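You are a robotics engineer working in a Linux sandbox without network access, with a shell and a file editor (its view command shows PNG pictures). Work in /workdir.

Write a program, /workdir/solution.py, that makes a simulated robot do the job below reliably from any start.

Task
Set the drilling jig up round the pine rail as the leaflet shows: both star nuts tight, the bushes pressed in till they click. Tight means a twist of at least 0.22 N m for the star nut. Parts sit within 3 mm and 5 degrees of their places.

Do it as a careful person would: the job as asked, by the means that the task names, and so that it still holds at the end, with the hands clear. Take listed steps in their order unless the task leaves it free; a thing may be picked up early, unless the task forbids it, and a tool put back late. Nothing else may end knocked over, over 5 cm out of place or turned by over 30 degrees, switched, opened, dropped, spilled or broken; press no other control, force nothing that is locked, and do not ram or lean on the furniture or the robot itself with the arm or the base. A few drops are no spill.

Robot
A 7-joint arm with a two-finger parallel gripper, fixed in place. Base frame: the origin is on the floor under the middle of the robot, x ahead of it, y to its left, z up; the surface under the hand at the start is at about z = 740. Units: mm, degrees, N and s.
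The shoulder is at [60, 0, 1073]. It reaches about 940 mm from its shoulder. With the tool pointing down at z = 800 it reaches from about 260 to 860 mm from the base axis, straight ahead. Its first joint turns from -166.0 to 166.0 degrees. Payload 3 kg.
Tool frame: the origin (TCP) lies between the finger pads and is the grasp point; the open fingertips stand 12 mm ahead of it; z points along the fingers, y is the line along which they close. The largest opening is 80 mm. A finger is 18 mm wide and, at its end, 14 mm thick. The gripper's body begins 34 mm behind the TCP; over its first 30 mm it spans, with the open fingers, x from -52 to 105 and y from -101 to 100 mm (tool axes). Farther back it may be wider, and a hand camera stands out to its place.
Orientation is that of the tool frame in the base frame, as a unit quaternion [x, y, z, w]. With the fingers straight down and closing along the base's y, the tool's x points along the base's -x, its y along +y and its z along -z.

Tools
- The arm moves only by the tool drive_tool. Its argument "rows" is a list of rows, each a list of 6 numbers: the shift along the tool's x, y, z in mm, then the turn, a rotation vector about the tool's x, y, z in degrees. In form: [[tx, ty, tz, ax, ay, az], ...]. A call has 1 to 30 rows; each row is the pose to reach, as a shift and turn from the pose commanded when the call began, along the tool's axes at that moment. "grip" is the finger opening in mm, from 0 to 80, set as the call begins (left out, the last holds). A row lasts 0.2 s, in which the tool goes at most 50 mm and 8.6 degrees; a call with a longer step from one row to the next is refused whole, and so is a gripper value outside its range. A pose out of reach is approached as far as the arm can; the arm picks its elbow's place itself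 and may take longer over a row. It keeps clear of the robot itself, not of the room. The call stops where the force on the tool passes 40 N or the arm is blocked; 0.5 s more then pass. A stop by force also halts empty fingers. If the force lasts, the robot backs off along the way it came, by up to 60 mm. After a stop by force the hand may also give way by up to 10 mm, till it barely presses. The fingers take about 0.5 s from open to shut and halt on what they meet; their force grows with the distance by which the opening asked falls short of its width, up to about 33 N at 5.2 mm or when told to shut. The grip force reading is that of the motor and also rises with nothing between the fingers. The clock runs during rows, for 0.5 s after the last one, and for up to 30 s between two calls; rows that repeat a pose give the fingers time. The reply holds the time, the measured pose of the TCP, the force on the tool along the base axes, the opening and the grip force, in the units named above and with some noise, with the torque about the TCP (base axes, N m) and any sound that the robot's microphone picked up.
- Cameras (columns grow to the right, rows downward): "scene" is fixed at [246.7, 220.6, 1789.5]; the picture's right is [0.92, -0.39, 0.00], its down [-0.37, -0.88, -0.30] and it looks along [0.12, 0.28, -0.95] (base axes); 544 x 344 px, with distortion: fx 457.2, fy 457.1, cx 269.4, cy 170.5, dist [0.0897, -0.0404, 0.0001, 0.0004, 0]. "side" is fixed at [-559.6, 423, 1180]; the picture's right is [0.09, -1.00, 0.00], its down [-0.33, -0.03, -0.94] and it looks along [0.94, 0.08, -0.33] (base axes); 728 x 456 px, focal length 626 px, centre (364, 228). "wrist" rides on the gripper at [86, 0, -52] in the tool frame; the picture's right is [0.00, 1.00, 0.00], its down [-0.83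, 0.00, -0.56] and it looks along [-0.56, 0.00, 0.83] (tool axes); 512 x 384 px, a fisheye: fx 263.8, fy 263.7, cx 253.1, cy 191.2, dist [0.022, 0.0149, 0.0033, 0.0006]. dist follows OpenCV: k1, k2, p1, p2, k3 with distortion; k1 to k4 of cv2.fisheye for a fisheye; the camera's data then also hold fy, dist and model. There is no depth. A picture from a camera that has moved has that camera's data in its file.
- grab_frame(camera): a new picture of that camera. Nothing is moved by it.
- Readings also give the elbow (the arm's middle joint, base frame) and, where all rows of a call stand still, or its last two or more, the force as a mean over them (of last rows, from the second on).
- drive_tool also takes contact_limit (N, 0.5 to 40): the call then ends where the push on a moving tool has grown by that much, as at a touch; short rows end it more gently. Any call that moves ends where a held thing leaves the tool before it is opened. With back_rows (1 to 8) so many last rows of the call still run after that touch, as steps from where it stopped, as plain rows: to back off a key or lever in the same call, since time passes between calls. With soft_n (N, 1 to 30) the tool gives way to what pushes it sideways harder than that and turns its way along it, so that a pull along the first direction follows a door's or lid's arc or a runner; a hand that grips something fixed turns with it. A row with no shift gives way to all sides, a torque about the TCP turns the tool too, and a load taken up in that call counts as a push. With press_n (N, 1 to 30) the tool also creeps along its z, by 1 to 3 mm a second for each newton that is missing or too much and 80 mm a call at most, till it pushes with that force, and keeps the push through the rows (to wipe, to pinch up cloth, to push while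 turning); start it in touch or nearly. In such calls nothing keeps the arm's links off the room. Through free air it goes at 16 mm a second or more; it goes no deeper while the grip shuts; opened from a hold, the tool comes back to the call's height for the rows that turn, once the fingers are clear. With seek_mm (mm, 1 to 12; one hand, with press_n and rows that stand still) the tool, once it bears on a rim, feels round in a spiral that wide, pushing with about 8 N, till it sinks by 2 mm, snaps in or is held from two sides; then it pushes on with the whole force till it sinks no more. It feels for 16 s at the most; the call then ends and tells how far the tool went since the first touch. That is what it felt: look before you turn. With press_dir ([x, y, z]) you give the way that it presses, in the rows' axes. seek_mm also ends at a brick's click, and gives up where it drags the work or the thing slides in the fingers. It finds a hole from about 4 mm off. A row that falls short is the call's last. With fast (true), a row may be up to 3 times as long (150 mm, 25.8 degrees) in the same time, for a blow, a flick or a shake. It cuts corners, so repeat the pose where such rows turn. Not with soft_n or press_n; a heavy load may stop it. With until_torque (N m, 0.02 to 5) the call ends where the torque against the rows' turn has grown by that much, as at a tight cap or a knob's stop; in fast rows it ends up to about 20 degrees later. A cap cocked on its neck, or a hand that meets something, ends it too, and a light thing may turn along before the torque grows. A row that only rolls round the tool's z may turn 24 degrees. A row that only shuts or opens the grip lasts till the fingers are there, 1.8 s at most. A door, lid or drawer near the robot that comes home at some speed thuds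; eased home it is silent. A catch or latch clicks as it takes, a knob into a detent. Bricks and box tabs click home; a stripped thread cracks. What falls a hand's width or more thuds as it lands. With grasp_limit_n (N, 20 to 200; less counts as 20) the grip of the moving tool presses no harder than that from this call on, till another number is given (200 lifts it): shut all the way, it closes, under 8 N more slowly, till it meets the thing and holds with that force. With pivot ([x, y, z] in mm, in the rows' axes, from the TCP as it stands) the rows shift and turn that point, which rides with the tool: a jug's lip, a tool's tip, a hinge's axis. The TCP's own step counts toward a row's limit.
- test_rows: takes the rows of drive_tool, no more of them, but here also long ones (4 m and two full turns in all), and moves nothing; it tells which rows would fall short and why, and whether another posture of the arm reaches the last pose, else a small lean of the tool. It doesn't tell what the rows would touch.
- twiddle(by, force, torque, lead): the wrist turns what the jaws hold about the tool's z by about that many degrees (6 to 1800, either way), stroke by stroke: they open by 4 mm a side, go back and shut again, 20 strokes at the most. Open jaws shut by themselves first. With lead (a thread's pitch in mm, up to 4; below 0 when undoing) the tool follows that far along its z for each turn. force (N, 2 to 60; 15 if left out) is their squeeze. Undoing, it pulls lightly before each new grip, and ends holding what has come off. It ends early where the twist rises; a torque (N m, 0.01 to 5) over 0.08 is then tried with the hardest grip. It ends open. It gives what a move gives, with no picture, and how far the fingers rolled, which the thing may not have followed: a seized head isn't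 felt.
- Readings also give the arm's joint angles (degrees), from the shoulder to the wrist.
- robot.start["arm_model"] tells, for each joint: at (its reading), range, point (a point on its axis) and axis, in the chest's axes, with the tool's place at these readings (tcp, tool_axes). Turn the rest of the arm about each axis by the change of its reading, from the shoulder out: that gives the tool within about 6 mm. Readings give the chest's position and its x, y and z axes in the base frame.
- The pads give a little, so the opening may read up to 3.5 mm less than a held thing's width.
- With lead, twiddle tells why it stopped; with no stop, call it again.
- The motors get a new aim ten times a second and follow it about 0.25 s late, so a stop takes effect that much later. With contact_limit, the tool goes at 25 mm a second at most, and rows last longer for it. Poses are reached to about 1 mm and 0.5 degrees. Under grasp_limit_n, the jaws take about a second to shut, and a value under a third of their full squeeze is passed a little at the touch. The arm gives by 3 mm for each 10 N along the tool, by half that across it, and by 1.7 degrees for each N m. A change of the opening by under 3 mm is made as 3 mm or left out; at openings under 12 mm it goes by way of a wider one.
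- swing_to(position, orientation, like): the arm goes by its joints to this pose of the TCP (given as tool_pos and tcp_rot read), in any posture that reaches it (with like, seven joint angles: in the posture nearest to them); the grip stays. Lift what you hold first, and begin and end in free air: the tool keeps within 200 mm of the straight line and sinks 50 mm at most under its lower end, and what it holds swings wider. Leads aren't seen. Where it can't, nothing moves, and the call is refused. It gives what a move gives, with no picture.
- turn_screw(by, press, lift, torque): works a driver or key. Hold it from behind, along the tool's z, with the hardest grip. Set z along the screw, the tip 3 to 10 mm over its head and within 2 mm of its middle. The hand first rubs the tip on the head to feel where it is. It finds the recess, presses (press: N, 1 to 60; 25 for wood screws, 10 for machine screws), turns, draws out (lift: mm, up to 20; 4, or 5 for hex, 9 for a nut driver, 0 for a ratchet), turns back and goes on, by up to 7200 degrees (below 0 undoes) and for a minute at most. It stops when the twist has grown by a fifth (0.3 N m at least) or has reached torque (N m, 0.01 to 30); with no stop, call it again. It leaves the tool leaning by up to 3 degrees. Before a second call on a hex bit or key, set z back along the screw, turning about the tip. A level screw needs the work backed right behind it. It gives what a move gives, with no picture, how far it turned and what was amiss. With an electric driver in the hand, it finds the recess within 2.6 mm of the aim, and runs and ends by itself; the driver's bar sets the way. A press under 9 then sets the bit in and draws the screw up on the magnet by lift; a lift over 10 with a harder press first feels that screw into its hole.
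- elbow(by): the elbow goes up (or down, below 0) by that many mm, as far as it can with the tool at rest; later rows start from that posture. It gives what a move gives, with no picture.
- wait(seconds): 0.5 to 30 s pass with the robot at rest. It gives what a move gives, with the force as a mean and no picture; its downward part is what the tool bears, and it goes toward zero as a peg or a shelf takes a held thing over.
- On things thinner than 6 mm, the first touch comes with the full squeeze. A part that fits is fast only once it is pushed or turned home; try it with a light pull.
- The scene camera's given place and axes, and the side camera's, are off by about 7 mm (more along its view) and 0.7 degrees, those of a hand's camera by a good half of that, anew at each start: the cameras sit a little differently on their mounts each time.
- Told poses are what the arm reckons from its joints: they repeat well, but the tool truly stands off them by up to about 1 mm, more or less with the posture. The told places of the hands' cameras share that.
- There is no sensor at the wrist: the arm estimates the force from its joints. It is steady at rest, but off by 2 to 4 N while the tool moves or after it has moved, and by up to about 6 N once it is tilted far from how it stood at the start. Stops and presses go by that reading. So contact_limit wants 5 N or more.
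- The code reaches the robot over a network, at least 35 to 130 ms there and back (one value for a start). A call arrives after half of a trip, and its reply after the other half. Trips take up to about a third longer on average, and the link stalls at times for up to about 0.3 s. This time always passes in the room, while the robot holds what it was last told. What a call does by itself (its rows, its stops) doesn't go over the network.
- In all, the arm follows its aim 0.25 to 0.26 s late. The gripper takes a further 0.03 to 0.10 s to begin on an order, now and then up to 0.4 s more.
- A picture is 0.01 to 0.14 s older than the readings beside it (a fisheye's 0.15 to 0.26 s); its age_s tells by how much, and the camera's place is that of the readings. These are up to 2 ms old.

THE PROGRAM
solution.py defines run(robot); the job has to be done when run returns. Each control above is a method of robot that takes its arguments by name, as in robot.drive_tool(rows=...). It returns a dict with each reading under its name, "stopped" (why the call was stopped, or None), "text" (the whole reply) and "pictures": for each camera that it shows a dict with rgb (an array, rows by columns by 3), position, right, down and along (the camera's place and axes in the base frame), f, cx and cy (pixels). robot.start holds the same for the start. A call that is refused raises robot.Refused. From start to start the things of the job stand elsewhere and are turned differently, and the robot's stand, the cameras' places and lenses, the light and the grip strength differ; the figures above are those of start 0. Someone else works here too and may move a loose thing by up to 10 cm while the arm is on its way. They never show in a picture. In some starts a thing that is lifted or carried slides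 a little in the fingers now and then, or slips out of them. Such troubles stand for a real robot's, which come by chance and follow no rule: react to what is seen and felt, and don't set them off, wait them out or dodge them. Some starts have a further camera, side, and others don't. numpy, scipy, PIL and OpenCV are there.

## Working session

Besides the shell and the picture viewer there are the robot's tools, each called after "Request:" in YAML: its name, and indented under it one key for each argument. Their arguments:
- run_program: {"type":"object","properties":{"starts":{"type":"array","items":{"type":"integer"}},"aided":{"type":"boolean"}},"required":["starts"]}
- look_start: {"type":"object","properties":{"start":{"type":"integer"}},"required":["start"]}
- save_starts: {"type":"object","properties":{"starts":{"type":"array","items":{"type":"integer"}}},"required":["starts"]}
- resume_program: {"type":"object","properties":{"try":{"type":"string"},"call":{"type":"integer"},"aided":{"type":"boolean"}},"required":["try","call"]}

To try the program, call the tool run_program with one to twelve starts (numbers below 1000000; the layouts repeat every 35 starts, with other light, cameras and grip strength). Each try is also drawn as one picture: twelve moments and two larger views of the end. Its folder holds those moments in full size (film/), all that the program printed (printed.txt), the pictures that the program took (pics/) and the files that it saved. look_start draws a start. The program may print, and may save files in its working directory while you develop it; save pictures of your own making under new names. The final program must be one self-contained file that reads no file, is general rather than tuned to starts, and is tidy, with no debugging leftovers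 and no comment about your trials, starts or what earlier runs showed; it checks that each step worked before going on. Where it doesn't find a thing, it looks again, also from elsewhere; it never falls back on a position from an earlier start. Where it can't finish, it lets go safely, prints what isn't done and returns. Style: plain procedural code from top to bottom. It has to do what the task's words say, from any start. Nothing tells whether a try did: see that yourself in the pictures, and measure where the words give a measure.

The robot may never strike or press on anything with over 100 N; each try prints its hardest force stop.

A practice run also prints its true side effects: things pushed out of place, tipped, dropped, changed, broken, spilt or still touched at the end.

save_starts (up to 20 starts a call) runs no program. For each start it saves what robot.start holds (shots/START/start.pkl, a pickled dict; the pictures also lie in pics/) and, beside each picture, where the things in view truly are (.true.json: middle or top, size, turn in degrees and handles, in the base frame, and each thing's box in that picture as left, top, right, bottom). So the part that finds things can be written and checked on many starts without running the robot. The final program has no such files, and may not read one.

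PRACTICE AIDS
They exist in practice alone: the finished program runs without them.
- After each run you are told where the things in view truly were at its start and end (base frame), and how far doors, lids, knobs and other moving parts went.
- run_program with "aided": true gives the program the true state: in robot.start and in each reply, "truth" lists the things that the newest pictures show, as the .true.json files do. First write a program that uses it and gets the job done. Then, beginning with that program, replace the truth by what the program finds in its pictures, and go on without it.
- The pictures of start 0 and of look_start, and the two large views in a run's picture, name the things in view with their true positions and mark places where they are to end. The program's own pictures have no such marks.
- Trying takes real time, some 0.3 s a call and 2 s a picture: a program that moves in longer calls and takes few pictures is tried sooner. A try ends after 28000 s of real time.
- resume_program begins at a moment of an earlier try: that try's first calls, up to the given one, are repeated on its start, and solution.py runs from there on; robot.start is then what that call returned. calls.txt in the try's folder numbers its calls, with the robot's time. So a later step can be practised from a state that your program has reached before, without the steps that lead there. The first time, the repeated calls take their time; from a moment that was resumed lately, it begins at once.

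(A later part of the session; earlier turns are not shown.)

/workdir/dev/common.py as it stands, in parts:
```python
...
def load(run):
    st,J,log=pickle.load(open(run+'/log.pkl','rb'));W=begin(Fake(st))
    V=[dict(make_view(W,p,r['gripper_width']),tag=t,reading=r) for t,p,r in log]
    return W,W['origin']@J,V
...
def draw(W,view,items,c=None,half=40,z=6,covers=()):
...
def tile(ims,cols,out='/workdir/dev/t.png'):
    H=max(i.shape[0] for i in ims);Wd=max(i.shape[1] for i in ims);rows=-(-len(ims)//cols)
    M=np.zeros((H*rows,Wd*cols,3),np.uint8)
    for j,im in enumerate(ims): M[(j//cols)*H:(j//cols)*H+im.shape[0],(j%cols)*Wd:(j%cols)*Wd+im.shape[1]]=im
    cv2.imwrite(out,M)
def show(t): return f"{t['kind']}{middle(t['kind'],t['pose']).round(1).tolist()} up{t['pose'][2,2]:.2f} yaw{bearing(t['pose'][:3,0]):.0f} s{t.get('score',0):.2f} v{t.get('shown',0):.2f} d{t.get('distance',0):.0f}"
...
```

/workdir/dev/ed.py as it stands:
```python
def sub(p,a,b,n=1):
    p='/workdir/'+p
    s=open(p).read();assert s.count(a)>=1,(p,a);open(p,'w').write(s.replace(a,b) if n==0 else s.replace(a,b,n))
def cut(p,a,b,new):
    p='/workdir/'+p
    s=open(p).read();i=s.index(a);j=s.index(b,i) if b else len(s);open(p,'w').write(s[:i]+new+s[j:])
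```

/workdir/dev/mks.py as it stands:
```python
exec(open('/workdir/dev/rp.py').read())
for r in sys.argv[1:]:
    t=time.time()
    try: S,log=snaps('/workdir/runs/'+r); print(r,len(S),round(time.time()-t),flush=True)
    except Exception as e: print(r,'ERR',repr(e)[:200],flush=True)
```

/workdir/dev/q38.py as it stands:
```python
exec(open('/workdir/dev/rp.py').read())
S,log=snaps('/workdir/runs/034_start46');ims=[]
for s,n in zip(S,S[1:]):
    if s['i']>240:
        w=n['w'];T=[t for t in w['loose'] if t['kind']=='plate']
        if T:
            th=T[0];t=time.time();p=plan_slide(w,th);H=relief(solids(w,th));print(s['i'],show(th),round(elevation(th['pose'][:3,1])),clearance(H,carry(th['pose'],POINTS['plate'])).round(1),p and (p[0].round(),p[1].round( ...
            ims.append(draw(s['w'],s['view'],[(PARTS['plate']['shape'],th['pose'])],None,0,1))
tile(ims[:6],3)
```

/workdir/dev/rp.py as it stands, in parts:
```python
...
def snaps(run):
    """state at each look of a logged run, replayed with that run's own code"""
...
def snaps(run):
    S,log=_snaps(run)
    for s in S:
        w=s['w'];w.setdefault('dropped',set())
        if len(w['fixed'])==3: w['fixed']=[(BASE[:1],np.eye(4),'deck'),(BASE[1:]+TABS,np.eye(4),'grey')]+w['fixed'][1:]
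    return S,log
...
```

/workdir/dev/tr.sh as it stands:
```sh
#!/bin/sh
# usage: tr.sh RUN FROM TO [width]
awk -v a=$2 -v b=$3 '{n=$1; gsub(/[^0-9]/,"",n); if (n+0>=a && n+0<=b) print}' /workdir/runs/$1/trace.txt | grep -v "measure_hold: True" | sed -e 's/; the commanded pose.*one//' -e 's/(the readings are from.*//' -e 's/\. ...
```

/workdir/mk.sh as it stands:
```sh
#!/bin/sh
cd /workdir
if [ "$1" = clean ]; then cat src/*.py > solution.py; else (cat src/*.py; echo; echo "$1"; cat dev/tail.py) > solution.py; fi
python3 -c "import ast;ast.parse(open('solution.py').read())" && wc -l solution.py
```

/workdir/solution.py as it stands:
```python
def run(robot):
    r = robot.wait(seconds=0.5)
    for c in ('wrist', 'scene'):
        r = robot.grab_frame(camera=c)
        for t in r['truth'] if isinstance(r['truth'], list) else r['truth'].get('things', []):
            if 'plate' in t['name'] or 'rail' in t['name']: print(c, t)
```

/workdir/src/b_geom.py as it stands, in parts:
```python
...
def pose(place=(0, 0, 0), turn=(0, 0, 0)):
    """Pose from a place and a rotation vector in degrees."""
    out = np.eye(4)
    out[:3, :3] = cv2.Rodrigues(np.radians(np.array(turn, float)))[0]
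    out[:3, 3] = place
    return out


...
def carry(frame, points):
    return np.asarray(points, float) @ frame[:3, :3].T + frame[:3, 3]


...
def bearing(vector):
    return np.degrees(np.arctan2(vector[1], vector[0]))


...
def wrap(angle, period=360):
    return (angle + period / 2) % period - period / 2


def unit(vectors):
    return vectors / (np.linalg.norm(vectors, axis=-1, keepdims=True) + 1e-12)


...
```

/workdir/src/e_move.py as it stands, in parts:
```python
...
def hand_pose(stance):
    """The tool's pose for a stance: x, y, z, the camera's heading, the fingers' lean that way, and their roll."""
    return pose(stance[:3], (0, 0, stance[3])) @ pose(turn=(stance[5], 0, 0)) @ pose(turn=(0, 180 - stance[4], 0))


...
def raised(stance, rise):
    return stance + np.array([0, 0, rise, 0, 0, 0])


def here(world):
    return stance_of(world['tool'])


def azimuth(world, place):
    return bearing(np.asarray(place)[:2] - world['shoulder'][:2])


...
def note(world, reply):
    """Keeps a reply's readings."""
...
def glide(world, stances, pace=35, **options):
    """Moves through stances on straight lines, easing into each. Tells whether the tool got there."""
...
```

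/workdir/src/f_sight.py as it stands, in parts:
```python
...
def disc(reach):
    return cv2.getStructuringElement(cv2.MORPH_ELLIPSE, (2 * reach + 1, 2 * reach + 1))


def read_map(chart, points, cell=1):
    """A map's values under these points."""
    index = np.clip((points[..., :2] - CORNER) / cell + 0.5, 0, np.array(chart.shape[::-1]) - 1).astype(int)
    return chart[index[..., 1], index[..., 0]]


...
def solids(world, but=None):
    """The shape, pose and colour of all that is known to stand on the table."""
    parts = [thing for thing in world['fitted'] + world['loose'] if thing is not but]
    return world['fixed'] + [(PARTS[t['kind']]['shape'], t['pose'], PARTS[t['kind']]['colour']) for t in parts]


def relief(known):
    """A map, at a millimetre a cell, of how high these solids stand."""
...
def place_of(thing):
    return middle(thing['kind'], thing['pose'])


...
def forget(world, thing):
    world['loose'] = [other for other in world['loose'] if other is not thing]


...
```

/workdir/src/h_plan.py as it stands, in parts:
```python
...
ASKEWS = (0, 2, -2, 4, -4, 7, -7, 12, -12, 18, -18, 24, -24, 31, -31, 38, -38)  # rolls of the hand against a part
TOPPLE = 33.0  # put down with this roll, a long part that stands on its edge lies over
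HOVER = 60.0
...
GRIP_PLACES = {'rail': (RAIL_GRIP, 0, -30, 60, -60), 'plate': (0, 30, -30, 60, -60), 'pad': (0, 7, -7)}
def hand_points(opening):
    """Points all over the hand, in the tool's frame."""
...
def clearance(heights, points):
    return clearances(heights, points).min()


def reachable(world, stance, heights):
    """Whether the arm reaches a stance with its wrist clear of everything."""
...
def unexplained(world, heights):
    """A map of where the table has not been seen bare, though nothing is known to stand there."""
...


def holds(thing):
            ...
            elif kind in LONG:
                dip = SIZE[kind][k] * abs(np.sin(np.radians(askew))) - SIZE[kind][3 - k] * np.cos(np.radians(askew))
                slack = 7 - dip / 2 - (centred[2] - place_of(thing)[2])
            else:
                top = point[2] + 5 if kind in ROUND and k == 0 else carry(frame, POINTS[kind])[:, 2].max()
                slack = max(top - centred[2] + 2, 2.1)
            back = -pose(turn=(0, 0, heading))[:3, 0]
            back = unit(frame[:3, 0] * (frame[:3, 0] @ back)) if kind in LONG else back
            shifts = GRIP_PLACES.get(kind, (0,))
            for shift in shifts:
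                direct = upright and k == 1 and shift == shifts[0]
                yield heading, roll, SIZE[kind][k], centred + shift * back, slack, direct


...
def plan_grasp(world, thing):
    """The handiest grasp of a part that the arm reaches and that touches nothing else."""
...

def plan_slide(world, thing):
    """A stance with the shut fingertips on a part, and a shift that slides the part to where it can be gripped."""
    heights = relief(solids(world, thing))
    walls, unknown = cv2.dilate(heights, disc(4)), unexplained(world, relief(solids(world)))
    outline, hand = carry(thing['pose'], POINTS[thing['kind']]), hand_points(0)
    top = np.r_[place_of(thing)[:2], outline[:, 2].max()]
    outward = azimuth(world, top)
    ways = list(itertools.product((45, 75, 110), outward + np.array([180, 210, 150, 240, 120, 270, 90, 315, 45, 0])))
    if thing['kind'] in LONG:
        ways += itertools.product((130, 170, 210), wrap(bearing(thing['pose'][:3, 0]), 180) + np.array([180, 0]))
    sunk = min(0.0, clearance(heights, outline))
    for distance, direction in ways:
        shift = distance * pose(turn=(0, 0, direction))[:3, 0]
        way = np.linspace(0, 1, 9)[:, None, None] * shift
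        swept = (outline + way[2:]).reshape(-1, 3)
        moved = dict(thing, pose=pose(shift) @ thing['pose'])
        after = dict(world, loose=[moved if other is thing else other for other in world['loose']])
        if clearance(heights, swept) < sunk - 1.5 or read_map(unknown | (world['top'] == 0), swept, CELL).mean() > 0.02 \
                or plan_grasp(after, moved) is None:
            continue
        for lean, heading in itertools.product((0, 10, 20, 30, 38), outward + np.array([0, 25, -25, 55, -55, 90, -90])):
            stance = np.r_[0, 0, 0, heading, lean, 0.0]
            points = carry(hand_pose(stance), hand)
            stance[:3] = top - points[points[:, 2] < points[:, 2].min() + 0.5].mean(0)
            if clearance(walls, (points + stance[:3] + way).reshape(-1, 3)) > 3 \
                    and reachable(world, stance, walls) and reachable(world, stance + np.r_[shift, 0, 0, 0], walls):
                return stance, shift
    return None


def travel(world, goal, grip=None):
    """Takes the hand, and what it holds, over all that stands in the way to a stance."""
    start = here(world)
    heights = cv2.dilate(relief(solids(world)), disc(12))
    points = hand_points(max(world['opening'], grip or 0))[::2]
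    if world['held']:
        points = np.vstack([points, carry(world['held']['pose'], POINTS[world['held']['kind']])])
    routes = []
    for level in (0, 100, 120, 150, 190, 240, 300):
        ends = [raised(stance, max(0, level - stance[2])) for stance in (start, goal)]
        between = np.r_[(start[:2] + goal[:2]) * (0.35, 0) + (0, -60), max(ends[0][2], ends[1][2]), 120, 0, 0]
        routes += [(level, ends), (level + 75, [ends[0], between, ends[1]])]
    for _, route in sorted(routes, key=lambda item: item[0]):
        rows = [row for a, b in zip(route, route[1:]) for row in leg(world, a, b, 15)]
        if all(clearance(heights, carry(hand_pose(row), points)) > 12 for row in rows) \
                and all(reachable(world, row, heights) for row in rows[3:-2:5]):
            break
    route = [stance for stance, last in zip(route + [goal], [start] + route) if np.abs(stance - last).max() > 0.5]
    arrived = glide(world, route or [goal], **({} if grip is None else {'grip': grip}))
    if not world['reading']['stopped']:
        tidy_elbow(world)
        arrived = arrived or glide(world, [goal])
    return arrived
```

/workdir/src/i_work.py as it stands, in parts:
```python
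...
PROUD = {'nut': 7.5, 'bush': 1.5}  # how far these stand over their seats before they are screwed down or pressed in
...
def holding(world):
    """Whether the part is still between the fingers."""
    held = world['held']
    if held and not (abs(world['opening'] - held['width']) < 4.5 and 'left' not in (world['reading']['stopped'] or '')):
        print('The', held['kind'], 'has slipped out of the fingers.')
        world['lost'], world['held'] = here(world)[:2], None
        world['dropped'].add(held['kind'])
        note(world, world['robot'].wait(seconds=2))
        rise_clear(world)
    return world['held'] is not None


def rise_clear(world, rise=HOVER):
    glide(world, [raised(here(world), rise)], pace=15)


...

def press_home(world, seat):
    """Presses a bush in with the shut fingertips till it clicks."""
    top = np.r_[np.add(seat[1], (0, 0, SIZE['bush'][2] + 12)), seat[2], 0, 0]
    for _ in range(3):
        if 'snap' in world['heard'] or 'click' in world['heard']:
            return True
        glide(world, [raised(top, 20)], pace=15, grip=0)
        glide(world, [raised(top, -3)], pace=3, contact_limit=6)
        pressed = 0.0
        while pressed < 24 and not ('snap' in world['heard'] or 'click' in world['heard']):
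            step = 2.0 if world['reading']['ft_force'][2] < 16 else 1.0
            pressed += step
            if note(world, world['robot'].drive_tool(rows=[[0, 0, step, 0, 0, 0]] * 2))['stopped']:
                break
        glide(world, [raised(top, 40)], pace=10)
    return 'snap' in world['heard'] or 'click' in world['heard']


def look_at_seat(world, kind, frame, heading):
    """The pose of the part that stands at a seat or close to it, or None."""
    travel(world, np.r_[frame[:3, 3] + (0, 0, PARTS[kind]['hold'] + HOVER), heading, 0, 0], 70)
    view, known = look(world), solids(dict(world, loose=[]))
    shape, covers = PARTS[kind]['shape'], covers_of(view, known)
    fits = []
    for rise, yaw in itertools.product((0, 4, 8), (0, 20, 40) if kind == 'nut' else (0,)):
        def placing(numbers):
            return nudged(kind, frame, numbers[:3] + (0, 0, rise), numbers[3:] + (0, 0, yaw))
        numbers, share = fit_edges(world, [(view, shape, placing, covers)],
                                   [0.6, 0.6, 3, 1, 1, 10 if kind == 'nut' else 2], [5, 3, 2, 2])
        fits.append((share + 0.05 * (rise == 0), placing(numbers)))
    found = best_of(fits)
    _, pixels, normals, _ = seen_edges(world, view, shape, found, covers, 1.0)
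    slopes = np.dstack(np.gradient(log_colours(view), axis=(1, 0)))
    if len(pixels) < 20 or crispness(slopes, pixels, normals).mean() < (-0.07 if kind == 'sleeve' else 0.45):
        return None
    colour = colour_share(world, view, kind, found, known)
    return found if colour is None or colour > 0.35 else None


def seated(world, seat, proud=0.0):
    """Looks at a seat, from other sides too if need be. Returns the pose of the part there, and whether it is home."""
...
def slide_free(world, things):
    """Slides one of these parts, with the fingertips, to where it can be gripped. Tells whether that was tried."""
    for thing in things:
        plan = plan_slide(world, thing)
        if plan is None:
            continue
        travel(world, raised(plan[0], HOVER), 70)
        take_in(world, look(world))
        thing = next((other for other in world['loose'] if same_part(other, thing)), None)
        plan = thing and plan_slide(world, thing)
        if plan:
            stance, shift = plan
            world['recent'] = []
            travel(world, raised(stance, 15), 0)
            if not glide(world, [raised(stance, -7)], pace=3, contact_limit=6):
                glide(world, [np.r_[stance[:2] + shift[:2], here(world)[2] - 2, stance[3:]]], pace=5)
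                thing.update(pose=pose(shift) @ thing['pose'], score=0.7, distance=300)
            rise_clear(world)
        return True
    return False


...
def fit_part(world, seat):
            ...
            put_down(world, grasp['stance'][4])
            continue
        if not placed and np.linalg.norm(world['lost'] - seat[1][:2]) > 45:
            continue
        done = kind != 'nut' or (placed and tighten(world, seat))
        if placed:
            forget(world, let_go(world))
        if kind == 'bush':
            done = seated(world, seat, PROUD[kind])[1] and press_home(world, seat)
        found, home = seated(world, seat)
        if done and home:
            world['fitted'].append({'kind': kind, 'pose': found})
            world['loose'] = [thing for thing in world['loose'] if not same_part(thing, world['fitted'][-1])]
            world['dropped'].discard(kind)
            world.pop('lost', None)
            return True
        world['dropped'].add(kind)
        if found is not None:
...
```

```bash
cd /workdir && python3 - <<'E'
exec(open('dev/ed.py').read())
cut('src/h_plan.py','''def plan_slide(''','''        for lean, heading in itertools.product((0, 10, 20, 30, 38)''','''def plan_slide(world, thing):
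    """A stance with the shut fingertips on a part, and a shift that slides the part to where it can be gripped."""
    heights, others = relief(solids(world)), relief(solids(world, thing))
    walls, bumps = cv2.dilate(others, disc(4)), others * (others == heights)
    unsafe = unexplained(world, heights) | (world['top'] == 0)
    outline, hand = carry(thing['pose'], POINTS[thing['kind']] * (1, 0.92, 1)), hand_points(0)
    top = np.r_[place_of(thing)[:2], outline[:, 2].max()]
    outward = azimuth(world, top)
    ways = list(itertools.product((45, 75, 110), outward + np.array([180, 210, 150, 240, 120, 270, 90, 315, 45, 0])))
    if thing['kind'] in LONG:
        ways += itertools.product((170, 210), wrap(bearing(thing['pose'][:3, 0]), 180) + np.array([180, 0]))
    for distance, direction in ways:
        shift = distance * pose(turn=(0, 0, direction))[:3, 0]
        way = np.linspace(0, 1, 2 + distance // 8)[:, None, None] * shift
        swept = (outline + way[2:]).reshape(-1, 3)
        moved = dict(thing, pose=pose(shift) @ thing['pose'])
        after = dict(world, loose=[moved if other is thing else other for other in world['loose']])
        if clearance(bumps, swept) < min(0, outline[:, 2].min()) - 1.5 or read_map(unsafe, swept, CELL).mean() > 0.02 \\
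                or plan_grasp(after, moved) is None:
            continue
''')
sub('src/i_work.py','''            done = seated(world, seat, PROUD[kind])[1] and press_home(world, seat)
''','''            done = seated(world, seat, PROUD[kind])[1] and press_home(world, seat)
''')
sub('src/i_work.py','''        glide(world, [raised(top, 40)], pace=10)
    return 'snap' in world['heard'] or 'click' in world['heard']
''','''        glide(world, [raised(top, 40)], pace=10)
    return 'snap' in world['heard'] or 'click' in world['heard']
''')
cut('src/i_work.py','def press_home(','def look_at_seat(','''def clicked(world):
    return 'snap' in world['heard'] or 'click' in world['heard']


def press_home(world, seat):
    """Presses a bush in with the shut fingertips. Tells whether it clicked."""
    top = np.r_[np.add(seat[1], (0, 0, SIZE['bush'][2] + 12)), seat[2], 0, 0]
    for _ in range(2):
        if clicked(world):
            break
        glide(world, [raised(top, 20)], pace=15, grip=0)
        glide(world, [raised(top, -3)], pace=3, contact_limit=6)
        pressed = 0.0
        while pressed < 24 and not clicked(world):
            step = 2.0 if world['reading']['ft_force'][2] < 16 else 1.0
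            pressed += step
            if note(world, world['robot'].drive_tool(rows=[[0, 0, step, 0, 0, 0]] * 2))['stopped']:
                break
        glide(world, [raised(top, 40)], pace=10)
    if not clicked(world):
        print('The bush did not click.')
        world['patience'] -= 6
    return clicked(world)


''')
E
python3 dev/q38.py; awk 'length>120' src/*.py; python3 - <<'E'
import pickle,glob,numpy as np
F=[]
for d in sorted(glob.glob('/workdir/runs/02[2-9]*')+glob.glob('/workdir/runs/03*')):
    try: st,log=pickle.load(open(d+'/replay.pkl','rb'))
    except: continue
    for j,(n,k,x) in enumerate(log):
        if 'snap' in str(x.get('heard')) or 'click' in str(x.get('heard')):
            F.append((round(log[j-1][2].get('ft_force',[0,0,-9])[2]),d[-11:],len(k['rows']),x['stopped'] and x['stopped'][:30]))
print(sorted(F)[:8],sorted(F)[-10:],len(F))
E
```

```text
244 plate[-3.0, 85.0, 14.1] up0.90 yaw-180 s0.95 v0.57 d243 -26 -5.3 (array([-3., 85., 40., 91.,  0.,  0.]), array([-110.,   -1.,    0.])) 4.1
246 plate[-2.9, 85.3, 14.1] up0.90 yaw-180 s0.98 v1.00 d234 -26 0.1 (array([-3., 85., 40., 91.,  0.,  0.]), array([-110.,   -1.,    0.])) 4.1
[(21, '/022_start5', 2, None), (22, '/022_start5', 2, None), (22, '026_start25', 2, None), (22, '029_start58', 2, None), (22, '029_start58', 2, None), (22, '029_start68', 2, None), (22, '033_start39', 2, None), (22, '033_start39', 2, None)] [(26, '024_start13', 2, None), (26, '024_start18', 2, None), (26, '025_start28', 2, None), (26, '028_start63', 2, None), (26, '029_start35', 2, None), (26, '033_start50', 2, None), (26, '034_start41', 2, 'stopped in row 2: the force on'), (27, '028_start69', 2, None), (27, '029_start36', 2, None), (27, '029_start62', 2, None)] 79
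```

```bash
cd /workdir && ./mk.sh "_INJECT=3;_TIMES=3;_GROUPS=[('rail','plate')]"
```

```text
1849 solution.py
```

Request:
run_program:
  starts: [46,47,48,51,52,53]

```text
start 46: the program ran to its end; ended at 1203 s after 485 calls; force stops 0; side effects: none; picture: runs/036_start46/film.png
truly, at the start (base frame, mm): rest pad middle [772.0, 264.0, 746.0], turned -29.0 degrees; rest pad middle [604.0, 343.0, 746.0], turned 79.0 degrees; round locating stop middle [425.0, -229.0, 753.0], turned -8.0 degrees; round locating stop middle [528.0, -259.0, 753.0], turned 47.0 degrees; round locating stop middle [763.0, 176.0, 753.0], turned -22.0 degrees; pine rail blank middle [409.0, 190.0, 750.0], turned 70.0 degrees; spacer sleeve middle [664.0, 311.0, 756.0], turned -138.0 degrees; spacer sleeve middle [590.0, 233.0, 756.0], turned -97.0 degrees; drill plate middle [705.0, 5.0, 759.0], turned -90.0 degrees; drill bush middle [477.0, -28.0, 751.0], turned 58.0 degrees; drill bush middle [759.0, -129.0, 751.0], turned 69.0 degrees; star nut middle [510.0, -181.0, 754.0], turned -29.0 degrees; star nut middle [675.0, -204.0, 754.0], turned -123.0 degrees
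truly, at the end (base frame, mm): rest pad middle [582.0, 67.0, 762.0], turned -90.0 degrees; rest pad middle [582.0, -57.0, 762.0], turned 90.0 degrees; round locating stop middle [544.0, 5.0, 769.0], turned -9.0 degrees; round locating stop middle [620.0, 67.0, 769.0], turned 46.0 degrees; round locating stop middle [621.0, -57.0, 769.0], turned -56.0 degrees; pine rail blank middle [582.0, 6.0, 778.0], turned -91.0 degrees; spacer sleeve middle [582.0, -108.0, 772.0], turned -138.0 degrees; spacer sleeve middle [582.0, 118.0, 772.0], turned -142.0 degrees; drill plate middle [582.0, 5.0, 793.0], turned -90.0 degrees; drill bush middle [582.0, -65.0, 801.0], turned -148.0 degrees; drill bush middle [582.0, 75.0, 801.0], turned 152.0 degrees; star nut middle [582.0, 118.0, 812.0], turned -105.0 degrees; star nut middle [582.0, -108.0, 812.0], turned -159.0 degrees; jig leaflet middle [947.0, -5.0, 873.0], turned -90.0 degrees
The rail has slipped out of the fingers.
The rail has slipped out of the fingers.
The rail has slipped out of the fingers.
The plate has slipped out of the fingers.
The plate has slipped out of the fingers.
The plate has slipped out of the fingers.
The bush has slipped out of the fingers.
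The jig is set up.

start 47: the program ran to its end; ended at 1134 s after 468 calls; force stops 0; side effects: none; picture: runs/036_start47/film.png
truly, at the start (base frame, mm): rest pad middle [528.0, 670.0, 746.0], turned 80.0 degrees; rest pad middle [432.0, 473.0, 746.0], turned -159.0 degrees; round locating stop middle [823.0, 205.0, 753.0], turned -87.0 degrees; round locating stop middle [705.0, 70.0, 753.0], turned 57.0 degrees; round locating stop middle [408.0, 398.0, 753.0], turned -57.0 degrees; pine rail blank middle [317.0, 306.0, 750.0], turned 104.0 degrees; spacer sleeve middle [696.0, 459.0, 756.0], turned -65.0 degrees; spacer sleeve middle [490.0, 559.0, 756.0], turned -126.0 degrees; drill plate middle [672.0, 396.0, 759.0], turned -45.0 degrees; drill bush middle [590.0, 145.0, 751.0], turned 104.0 degrees; drill bush middle [746.0, 22.0, 751.0], turned -145.0 degrees; star nut middle [514.0, 50.0, 754.0], turned 149.0 degrees; star nut middle [740.0, -48.0, 754.0], turned 30.0 degrees
truly, at the end (base frame, mm): rest pad middle [629.0, 265.0, 762.0], turned -45.0 degrees; rest pad middle [541.0, 353.0, 762.0], turned 135.0 degrees; round locating stop middle [568.0, 380.0, 769.0], turned -80.0 degrees; round locating stop middle [558.0, 282.0, 769.0], turned 34.0 degrees; round locating stop middle [656.0, 292.0, 769.0], turned -124.0 degrees; pine rail blank middle [583.0, 309.0, 778.0], turned 137.0 degrees; spacer sleeve middle [505.0, 389.0, 772.0], turned -67.0 degrees; spacer sleeve middle [665.0, 229.0, 772.0], turned -161.0 degrees; drill plate middle [585.0, 309.0, 793.0], turned -45.0 degrees; drill bush middle [536.0, 359.0, 801.0], turned -164.0 degrees; drill bush middle [634.0, 260.0, 801.0], turned 125.0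 degrees; star nut middle [505.0, 389.0, 812.0], turned 127.0 degrees; star nut middle [665.0, 229.0, 812.0], turned 62.0 degrees; jig leaflet middle [905.0, 483.0, 873.0], turned -42.0 degrees
The rail has slipped out of the fingers.
The rail has slipped out of the fingers.
The rail has slipped out of the fingers.
The plate has slipped out of the fingers.
The plate has slipped out of the fingers.
The plate has slipped out of the fingers.
The jig is set up.

start 48: the program ran to its end; ended at 324 s after 165 calls; force stops 0; side effects: none; picture: runs/036_start48/film.png
truly, at the start (base frame, mm): rest pad middle [367.0, 629.0, 746.0], turned 16.0 degrees; rest pad middle [287.0, 426.0, 746.0], turned 93.0 degrees; round locating stop middle [644.0, 161.0, 753.0], turned 143.0 degrees; round locating stop middle [780.0, 333.0, 753.0], turned 2.0 degrees; round locating stop middle [366.0, 760.0, 753.0], turned 148.0 degrees; pine rail blank middle [166.0, 477.0, 750.0], turned -96.0 degrees; spacer sleeve middle [444.0, 697.0, 756.0], turned -46.0 degrees; spacer sleeve middle [320.0, 503.0, 756.0], turned -150.0 degrees; drill plate middle [601.0, 467.0, 759.0], turned -45.0 degrees; drill bush middle [532.0, 145.0, 751.0], turned -151.0 degrees; drill bush middle [543.0, 204.0, 751.0], turned 18.0 degrees; star nut middle [360.0, 360.0, 754.0], turned 74.0 degrees; star nut middle [585.0, 32.0, 754.0], turned 23.0 degrees
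truly, at the end (base frame, mm): rest pad middle [470.0, 423.0, 762.0], turned -45.0 degrees; rest pad middle [558.0, 336.0, 762.0], turned 135.0 degrees; round locating stop middle [497.0, 450.0, 769.0], turned 142.0 degrees; round locating stop middle [585.0, 363.0, 769.0], turned 2.0 degrees; round locating stop middle [487.0, 353.0, 769.0], turned 147.0 degrees; pine rail blank middle [166.0, 477.0, 750.0], turned -96.0 degrees; spacer sleeve middle [529.0, 488.0, 752.0], turned -146.0 degrees; spacer sleeve middle [434.0, 460.0, 772.0], turned -149.0 degrees; drill plate middle [601.0, 467.0, 759.0], turned -45.0 degrees; drill bush middle [532.0, 145.0, 751.0], turned -151.0 degrees; drill bush middle [543.0, 204.0, 751.0], turned 18.0 degrees; star nut middle [360.0, 360.0, 754.0], turned 74.0 degrees; star nut middle [585.0, 32.0, 754.0], turned 23.0 degrees; jig leaflet middle [686.0, 659.0, 873.0], turned -46.0 degrees
The sleeve has slipped out of the fingers.
Not done: sleeve, rail, plate, nut, nut, bush, bush.

start 51: the program ran to its end; ended at 1370 s after 567 calls; force stops 0; side effects: none; picture: runs/036_start51/film.png
truly, at the start (base frame, mm): rest pad middle [300.0, 383.0, 746.0], turned -82.0 degrees; rest pad middle [229.0, 756.0, 746.0], turned -132.0 degrees; round locating stop middle [652.0, 582.0, 753.0], turned 170.0 degrees; round locating stop middle [621.0, 274.0, 753.0], turned 170.0 degrees; round locating stop middle [514.0, 706.0, 753.0], turned 76.0 degrees; pine rail blank middle [175.0, 624.0, 750.0], turned 53.0 degrees; spacer sleeve middle [330.0, 634.0, 756.0], turned -139.0 degrees; spacer sleeve middle [331.0, 433.0, 756.0], turned 41.0 degrees; drill plate middle [566.0, 573.0, 759.0],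 turned -45.0 degrees; drill bush middle [365.0, 320.0, 751.0], turned 58.0 degrees; drill bush middle [666.0, 433.0, 751.0], turned -48.0 degrees; star nut middle [470.0, 213.0, 754.0], turned -125.0 degrees; star nut middle [794.0, 368.0, 754.0], turned -107.0 degrees
truly, at the end (base frame, mm): rest pad middle [435.0, 530.0, 762.0], turned 135.0 degrees; rest pad middle [523.0, 442.0, 762.0], turned 136.0 degrees; round locating stop middle [452.0, 459.0, 769.0], turned 174.0 degrees; round locating stop middle [462.0, 556.0, 769.0], turned 177.0 degrees; round locating stop middle [550.0, 469.0, 769.0], turned 71.0 degrees; pine rail blank middle [479.0, 486.0, 778.0], turned 135.0 degrees; spacer sleeve middle [559.0, 406.0, 772.0], turned -173.0 degrees; spacer sleeve middle [399.0, 566.0, 772.0], turned 37.0 degrees; drill plate middle [479.0, 486.0, 793.0], turned -45.0 degrees; drill bush middle [429.0, 536.0, 801.0], turned 119.0 degrees; drill bush middle [528.0, 437.0, 801.0], turned -28.0 degrees; star nut middle [399.0, 566.0, 812.0], turned -174.0 degrees; star nut middle [559.0, 406.0, 812.0], turned -117.0 degrees; jig leaflet middle [759.0, 707.0, 873.0], turned -44.0 degrees
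The rail has slipped out of the fingers.
The rail has slipped out of the fingers.
The rail has slipped out of the fingers.
The plate has slipped out of the fingers.
The plate has slipped out of the fingers.
The plate has slipped out of the fingers.
The jig is set up.

start 52: the program ran to its end; ended at 592 s after 284 calls; force stops 0; side effects: none; picture: runs/036_start52/film.png
truly, at the start (base frame, mm): rest pad middle [297.0, 396.0, 746.0], turned 156.0 degrees; rest pad middle [376.0, 383.0, 746.0], turned 140.0 degrees; round locating stop middle [790.0, 326.0, 753.0], turned -140.0 degrees; round locating stop middle [554.0, 176.0, 753.0], turned 11.0 degrees; round locating stop middle [415.0, 723.0, 753.0], turned 0.0 degrees; pine rail blank middle [190.0, 624.0, 750.0], turned -55.0 degrees; spacer sleeve middle [250.0, 698.0, 756.0], turned 146.0 degrees; spacer sleeve middle [329.0, 597.0, 756.0], turned 154.0 degrees; drill plate middle [601.0, 537.0, 759.0], turned -45.0 degrees; drill bush middle [712.0, 176.0, 751.0], turned 163.0 degrees; drill bush middle [843.0, 405.0, 751.0], turned 57.0 degrees; star nut middle [712.0, 371.0, 754.0], turned 72.0 degrees; star nut middle [459.0, 320.0, 754.0], turned -176.0 degrees
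truly, at the end (base frame, mm): rest pad middle [558.0, 406.0, 762.0], turned 134.0 degrees; rest pad middle [470.0, 495.0, 762.0], turned 135.0 degrees; round locating stop middle [585.0, 434.0, 769.0], turned -140.0 degrees; round locating stop middle [497.0, 521.0, 770.0], turned 31.0 degrees; round locating stop middle [487.0, 423.0, 769.0], turned -17.0 degrees; pine rail blank middle [524.0, 549.0, 763.0], turned -43.0 degrees; spacer sleeve middle [594.0, 370.0, 772.0], turned 86.0 degrees; spacer sleeve middle [434.0, 530.0, 772.0], turned 154.0 degrees; drill plate middle [604.0, 540.0, 759.0], turned -47.0 degrees; drill bush middle [712.0, 176.0, 751.0], turned 163.0 degrees; drill bush middle [843.0, 405.0, 751.0], turned 57.0 degrees; star nut middle [712.0, 371.0, 754.0], turned 72.0 degrees; star nut middle [459.0, 320.0, 754.0], turned -176.0 degrees; jig leaflet middle [637.0, 746.0, 873.0], turned -54.0 degrees
The stop has slipped out of the fingers.
The rail has slipped out of the fingers.
Not done: rail, plate, nut, nut, bush, bush.

start 53: the program ran to its end; ended at 883 s after 403 calls; force stops 1, the hardest at 40 N; side effects: none; picture: runs/036_start53/film.png
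truly, at the start (base frame, mm): rest pad middle [288.0, 598.0, 746.0], turned 98.0 degrees; rest pad middle [642.0, 515.0, 746.0], turned 126.0 degrees; round locating stop middle [862.0, 209.0, 753.0], turned -112.0 degrees; round locating stop middle [596.0, -4.0, 753.0], turned 68.0 degrees; round locating stop middle [522.0, 590.0, 753.0], turned -36.0 degrees; pine rail blank middle [273.0, 481.0, 750.0], turned -30.0 degrees; spacer sleeve middle [432.0, 596.0, 756.0], turned 174.0 degrees; spacer sleeve middle [416.0, 659.0, 756.0], turned 10.0 degrees; drill plate middle [636.0, 431.0, 759.0], turned -45.0 degrees; drill bush middle [510.0, 259.0, 751.0], turned -63.0 degrees; drill bush middle [525.0, 197.0, 751.0], turned 85.0 degrees; star nut middle [551.0, 132.0, 754.0], turned -47.0 degrees; star nut middle [789.0, 331.0, 754.0], turned -153.0 degrees
truly, at the end (base frame, mm): rest pad middle [593.0, 301.0, 762.0], turned -45.0 degrees; rest pad middle [505.0, 388.0, 762.0], turned 135.0 degrees; round locating stop middle [522.0, 317.0, 769.0], turned -108.0 degrees; round locating stop middle [532.0, 415.0, 769.0], turned 66.0 degrees; round locating stop middle [620.0, 327.0, 769.0], turned -32.0 degrees; pine rail blank middle [549.0, 344.0, 778.0], turned -44.0 degrees; spacer sleeve middle [470.0, 424.0, 772.0], turned 172.0 degrees; spacer sleeve middle [629.0, 264.0, 772.0], turned 10.0 degrees; drill plate middle [630.0, 384.0, 754.0], turned 135.0 degrees; drill bush middle [510.0, 259.0, 751.0], turned -63.0 degrees; drill bush middle [525.0, 197.0, 751.0], turned 85.0 degrees; star nut middle [551.0, 132.0, 754.0], turned -47.0 degrees; star nut middle [789.0, 331.0, 754.0], turned -153.0 degrees; jig leaflet middle [820.0, 539.0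, 873.0], turned -43.0 degrees
The stop has slipped out of the fingers.
The sleeve has slipped out of the fingers.
The rail has slipped out of the fingers.
The rail has slipped out of the fingers.
The rail has slipped out of the fingers.
The plate has slipped out of the fingers.
The plate has slipped out of the fingers.
The plate has slipped out of the fingers.
Not done: plate, nut, nut, bush, bush.
```

```bash
cd /workdir && dev/tr.sh 036_start48 125 300 150 | head -16; echo; dev/tr.sh 036_start52 195 300 150 | head -24;  echo; dev/tr.sh 036_start53 350 420 150 | head -24; export OMP_NUM_THREADS=1 OPENBLAS_NUM_THREADS=1; (python3 dev/mks.py 036_start48 036_start52 > dev/m1.log 2>&1 &) ; python3 dev/mks.py 036_start53; sleep 5; cat dev/m1.log
```

```text
[126] insert: True off [-0,0,0,-359,0,-0]
[130] seated: sleeve True [0,-0,-0] tilt 0.7
[137] pick_up: sleeve[-274,173,16] up1.00 yaw0 s0.97 -> [-274,173,27,120,0,0] direct=True m7 cost 1
[138]    row 11: the held thing left the tool; the commanded pose is now the measured on 
[138] travel: SHORT of [113,-1,106,-270,-1,-0] at [-62,77,121,-256,-0,0]
[140] insert: False LOST
[146] search: sleeve[-66,86,11] up0.00 yaw-101 s0.95
[146] make_room: False
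[146] slide_free: False [-68,74,147,10,-14,0]
[152] search: sleeve[-66,86,11] up0.00 yaw-100 s0.94
[152] make_room: False
[152] slide_free: False [2,93,240,-270,-21,-0]
[158] search: sleeve[-66,87,11] up0.00 yaw-101 s0.86
[158] make_room: False
[158] slide_free: False [2,93,237,89,-22,0]
[164] search: sleeve[-66,86,11] up0.00 yaw-99 s0.89

[198] slide_free: True [-62,76,111,-265,-0,-0]
[198] make_room: False
[203] slide_free: True [-62,76,111,-265,0,0]
[203] make_room: False
[208] slide_free: True [-62,76,111,-265,-0,-0]
[208] make_room: False
[213] slide_free: True [-62,77,111,-265,-0,0]
[213] make_room: False
[218] slide_free: True [-62,76,111,-265,-0,0]
[218] make_room: False
[223] slide_free: True [-62,77,110,-265,0,0]
[223] make_room: False
[228] slide_free: True [-63,76,110,-265,-0,0]
[228] make_room: False
[233] slide_free: True [-62,77,110,-264,0,0]
[233] make_room: False
[238] slide_free: True [-63,77,110,-264,0,0]
[238] make_room: False
[243] slide_free: True [-62,77,110,-265,-0,0]
[243] make_room: False
[248] slide_free: True [-63,77,109,-264,-0,0]
[248] make_room: False
[253] slide_free: True [-62,76,110,-264,-0,0]
[253] make_room: False

[351] seated: plate False NONE
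[357] search: plate[-19,41,50] up0.99 yaw-174 s1.01
[364] pick_up: plate[-19,41,50] up0.99 yaw-174 s1.01 -> [-19,42,58,6,0,-9] direct=True m7 cost 21
[366] inject plate at [31,46,103,-202,0,0]
[374] search: plate[40,86,14] up0.89 yaw-180 s0.94
[374] make_room: False
[381] slide_free: True [-129,86,95,78,-0,0]
[383] pick_up: plate[-129,85,14] up0.89 yaw-180 s0.70 FAILED
[387] search: plate[30,84,14] up0.90 yaw-180 s0.99
[387] make_room: False
[394] slide_free: True [-138,84,95,78,0,0]
[396] pick_up: plate[-138,84,14] up0.90 yaw-180 s0.70 FAILED
[400] search: plate[28,83,18] up0.63 yaw179 s0.93
[402] pick_up: plate[28,83,18] up0.63 yaw179 s0.93 FAILED
[402] make_room: False
[402] slide_free: False [29,82,82,-181,0,14]
036_start53 115 154
036_start48 52 55
```

```bash
cd /workdir && sleep 20; cat dev/m1.log; dev/tr.sh 036_start52 165 198 150 | head -14; cat > dev/q40.py <<'E'
exec(open('/workdir/dev/rp.py').read())
ims=[]
for r,I,k in (('036_start48',(142,144,146),'sleeve'),('036_start52',(190,192,200),'rail'),('036_start53',(376,383,402),'plate')):
    S,log=snaps('/workdir/runs/'+r)
    for i in I:
        s,n=min(zip(S,S[1:]),key=lambda p:abs(p[0]['i']-i))
        T=[t for t in n['w']['loose'] if t['kind']==k];print(r,s['i'],s['fn'][:2],[show(t) for t in T])
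        ims.append(draw(s['w'],s['view'],[(PARTS[k]['shape'],t['pose']) for t in T],None,0,1))
tile(ims,3)
S,log=snaps('/workdir/runs/036_start53')
for n,k,x in log[376:381]: print(x.get('tool_pos'),x.get('ft_force'),x.get('stopped'))
E
python3 dev/q40.py
```

```text
036_start48 52 55
036_start52 73 118
[167] insert: True off [0,1,-0,-0,-0,-0]
[171] seated: sleeve True [0,-0,-0] tilt 0.5
[178] pick_up: rail[-351,-107,10] up1.00 yaw170 s1.02 -> [-321,-112,17,-190,0,0] direct=True m7 cost 10
[180] inject rail at [-26,52,108,-160,0,-0]
[188] search: rail[-62,77,23] up0.85 yaw-178 s0.96
[188] make_room: False
[193] slide_free: True [-62,77,111,-265,-0,-0]
[193] make_room: False
[198] slide_free: True [-62,76,111,-265,-0,-0]
[198] make_room: False
036_start48 142 ['search', 'fetch'] ['sleeve[-66.1, 86.6, 11.9] up0.00 yaw-101 s0.95 v0.89 d236']
036_start48 144 ['search', 'fetch'] ['sleeve[-66.1, 86.7, 11.9] up0.00 yaw-101 s0.95 v0.98 d235']
036_start48 146 ['search', 'fetch'] []
036_start52 190 ['slide_free', 'fetch'] ['rail[-62.2, 77.4, 23.1] up0.85 yaw-178 s0.96 v0.97 d169']
036_start52 190 ['slide_free', 'fetch'] ['rail[-62.2, 77.4, 23.1] up0.85 yaw-178 s0.96 v0.97 d169']
036_start52 200 ['slide_free', 'fetch'] ['rail[-62.4, 76.9, 23.0] up0.85 yaw-178 s0.98 v0.97 d169']
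036_start53 376 ['slide_free', 'fetch'] ['plate[-129.7, 85.9, 14.6] up0.89 yaw-180 s0.70 v1.00 d300']
036_start53 383 ['pick_up', 'fetch'] []
036_start53 400 ['search', 'fetch'] ['plate[28.8, 83.0, 18.4] up0.63 yaw179 s0.93 v0.85 d281']
[639.2, 377.7, 796.6] [-0.9, 0.0, 0.8] None
[638.7, 377.5, 778.1] [0.8, -1.8, 2.9] stopped in row 8: the force on the tool changed by as much as was asked; the commanded pose now lies on the row's line, as far along as the tool got
[533.5, 483.4, 777.1] [-0.2, -3.1, 1.0] None
[519.7, 497.7, 776.1] [-1.2, -2.3, 0.3] None
[519.2, 497.3, 835.7] [-0.6, 0.3, -2.9] None
```

View /workdir/dev/t.png

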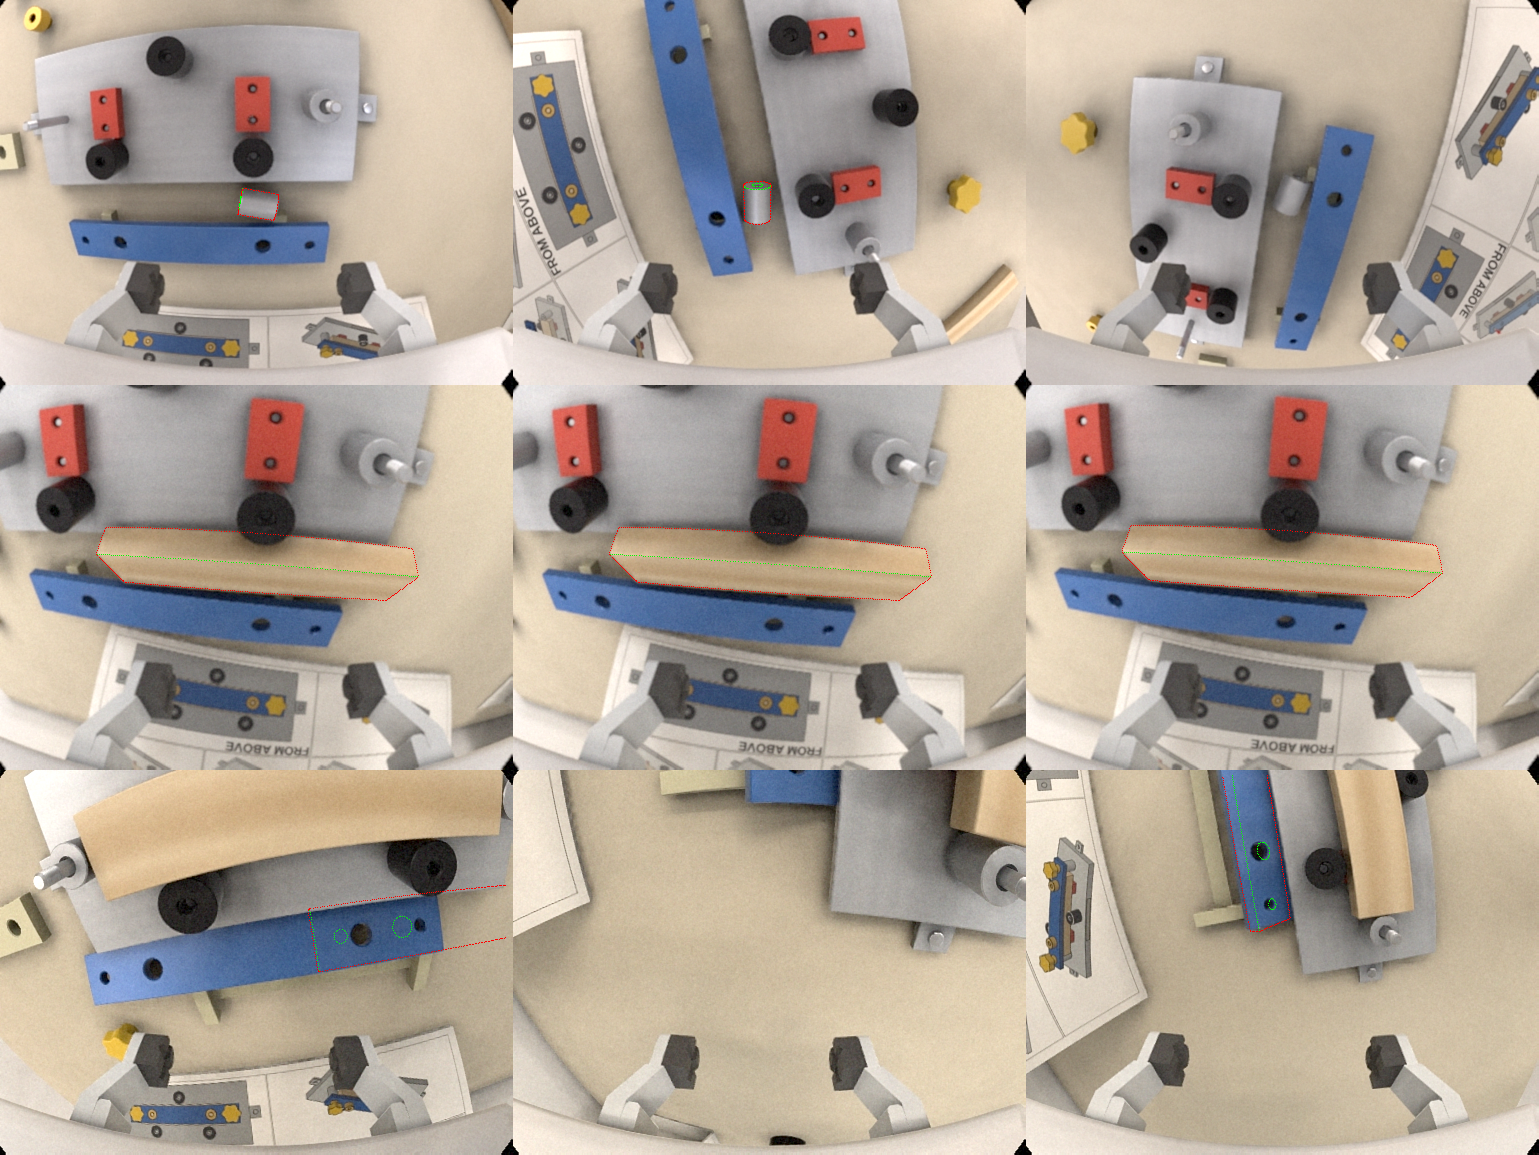

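```bash
cd /workdir && python3 - <<'E'
exec(open('dev/ed.py').read())
cut('src/h_plan.py','''def plan_slide(''','''def travel(''','''def push_stances(thing, direction, way, walls):
    """The stances with the shut fingertips low behind a part, from which they can push it along a way."""
    outline, hand = carry(thing['pose'], POINTS[thing['kind']]), hand_points(0)
    ahead, aside = pose(turn=(0, 0, direction))[:2, :2].T
    rear = outline[:, :2] @ ahead
    end = outline[rear < rear.min() + 0.25 * np.ptp(rear)].mean(0)
    for lean, turn, off in itertools.product((0, 15, -15), (90, -90, 0, 180), (0, 2.5, -2.5, 5, -5, 8, -8)):
        stance = np.r_[0, 0, 0, direction + turn, lean, 0.0]
        points = carry(hand_pose(stance), hand)
        fingers = points[points[:, 2] < points[:, 2].min() + np.ptp(outline[:, 2])]
        stance[:2] = ((rear.min() - 5 - (fingers[:, :2] @ ahead).max()) * ahead
                      + (end[:2] @ aside + off - (fingers[:, :2] @ aside).mean()) * aside)
        stance[2] = 3 - clearance(walls, (points + stance[:3] + way).reshape(-1, 3))
        if stance[2] + fingers[:, 2].min() < end[2] + 2:
            yield raised(stance, max(0, end[2] - 8 - stance[2] - fingers[:, 2].min()))


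def drag_stances(thing, outward, way, walls):
    """The stances with the shut fingertips on top of a part, from which they can drag it along a way."""
    top, hand = np.r_[place_of(thing)[:2], carry(thing['pose'], POINTS[thing['kind']])[:, 2].max()], hand_points(0)
    for lean, turn in itertools.product((0, 10, 20, 30, 38), (0, 25, -25, 55, -55, 90, -90)):
        stance = np.r_[0, 0, 0, outward + turn, lean, 0.0]
        points = carry(hand_pose(stance), hand)
        stance[:3] = top - points[points[:, 2] < points[:, 2].min() + 0.5].mean(0)
        if clearance(walls, (points + stance[:3] + way).reshape(-1, 3)) > 3:
            yield stance


def plan_slide(world, thing):
    """How the shut fingertips can slide a part to where it can be gripped: stance, shift, and whether they push."""
    heights, others = relief(solids(world)), relief(solids(world, thing))
    walls, bumps = cv2.dilate(others, disc(3)), others * (others == heights)
    unsafe = unexplained(world, heights) | (world['top'] == 0)
    outline = nudged_in(carry(thing['pose'], POINTS[thing['kind']]))
    outward = azimuth(world, place_of(thing))
    lengthwise = [bearing(thing['pose'][:3, 0]) + turn for turn in (0, 180)] * (thing['kind'] in LONG) + [180, 0]
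    ways = list(itertools.product((45, 75, 110), lengthwise + [outward + turn for turn in INWARD]))
    ways += itertools.product((150, 190, 230), lengthwise)
    drags = []
    for distance, direction in ways:
        shift = distance * pose(turn=(0, 0, direction))[:3, 0]
        way = np.linspace(0, 1, 2 + distance // 10)[:, None, None] * shift
        swept = (outline + way[1:]).reshape(-1, 3)
        moved = dict(thing, pose=pose(shift) @ thing['pose'])
        after = dict(world, loose=[moved if other is thing else other for other in world['loose']])
        if clearance(bumps, swept) < min(0, outline[:, 2].min()) - 1.5 or read_map(unsafe, swept, CELL).mean() > 0.02 \\
                or plan_grasp(after, moved) is None:
            continue
        for pushing, stances in ((True, push_stances(thing, direction, way, walls)),
                                 (False, [] if drags else drag_stances(thing, outward, way, walls))):
            for stance in stances:
                if reachable(world, stance, walls) and reachable(world, stance + np.r_[shift, 0, 0, 0], walls):
                    if pushing:
                        return stance, shift, True
                    drags.append((stance, shift, False))
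                    break
    return drags[0] if drags else None


''')
sub('src/h_plan.py',"    outline = nudged_in(carry(thing['pose'], POINTS[thing['kind']]))\n","    outline = carry(thing['pose'], POINTS[thing['kind']] * (0.9, 0.9, 1))\n")
sub('src/h_plan.py',"TOPPLE =","INWARD = (180, 210, 150, 240, 120, 270, 90, 315, 45, 0)  # turns from the arm's direction, the nearest to it first\nTOPPLE =")
sub('src/h_plan.py',"            shifts = GRIP_PLACES.get(kind, (0,))\n","            shifts = GRIP_PLACES.get(kind, (0, 3, -3, 6, -6))\n")
cut('src/i_work.py','''            stance, shift = plan
''','''            rise_clear(world)
        return True
    return False


def fetch''','''            stance, shift, pushing = plan
            world['recent'] = []
            travel(world, raised(stance, 35), 0)
            touched = not glide(world, [raised(stance, 0 if pushing else -7)], pace=3, contact_limit=6)
            if touched != pushing:
                end = np.r_[stance[:2] + shift[:2] + 5 * unit(shift[:2]), here(world)[2] - 2 * touched, stance[3:]]
                glide(world, [end], pace=5, contact_limit=25)
                world['lost'] = place_of(thing)[:2] + shift[:2]
                world['dropped'].add(thing['kind'])
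                forget(world, thing)
''')
E
cat > dev/q41.py <<'E'
exec(open('/workdir/dev/rp.py').read())
for r,i,k in (('036_start48',146,'sleeve'),('036_start52',190,'rail'),('036_start53',376,'plate'),('034_start46',248,'plate')):
    S,log=snaps('/workdir/runs/'+r)
    w=[s for s in S if s['i']==i][0]['w'];th=[t for t in w['loose'] if t['kind']==k][0]
    t=time.time();g=plan_grasp(w,th);t1=time.time();p=plan_slide(w,th)
    print(show(th),g and (g['stance'].round(),round(g['cost']),g['opening']),round(t1-t,1),p and (p[0].round(),p[1].round(),p[2]),round(time.time()-t1,1))
E
python3 dev/q41.py; awk 'length>120' src/*.py
```

```text
sleeve[-66.1, 86.7, 11.9] up0.00 yaw-101 s0.95 v0.98 d235 None 0.5 (array([-112.,   82.,   25.,   90.,    0.,    0.]), array([45.,  0.,  0.]), True) 0.4
rail[-62.5, 77.2, 23.9] up0.85 yaw-178 s0.96 v1.00 d214 None 0.8 (array([ 76.,  81.,  27., -88.,   0.,   0.]), array([-45.,  -1.,  -0.]), True) 0.4
plate[40.3, 86.4, 14.6] up0.89 yaw-180 s0.94 v1.00 d240 None 1.0 (array([-128.,   81.,   25.,   90.,    0.,    0.]), array([75.,  0.,  0.]), True) 6.8
plate[-2.9, 85.3, 14.1] up0.90 yaw-180 s0.98 v1.00 d234 None 1.2 (array([155.,  81.,  18., -90.,   0.,   0.]), array([-110.,   -0.,   -0.]), True) 14.8
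```

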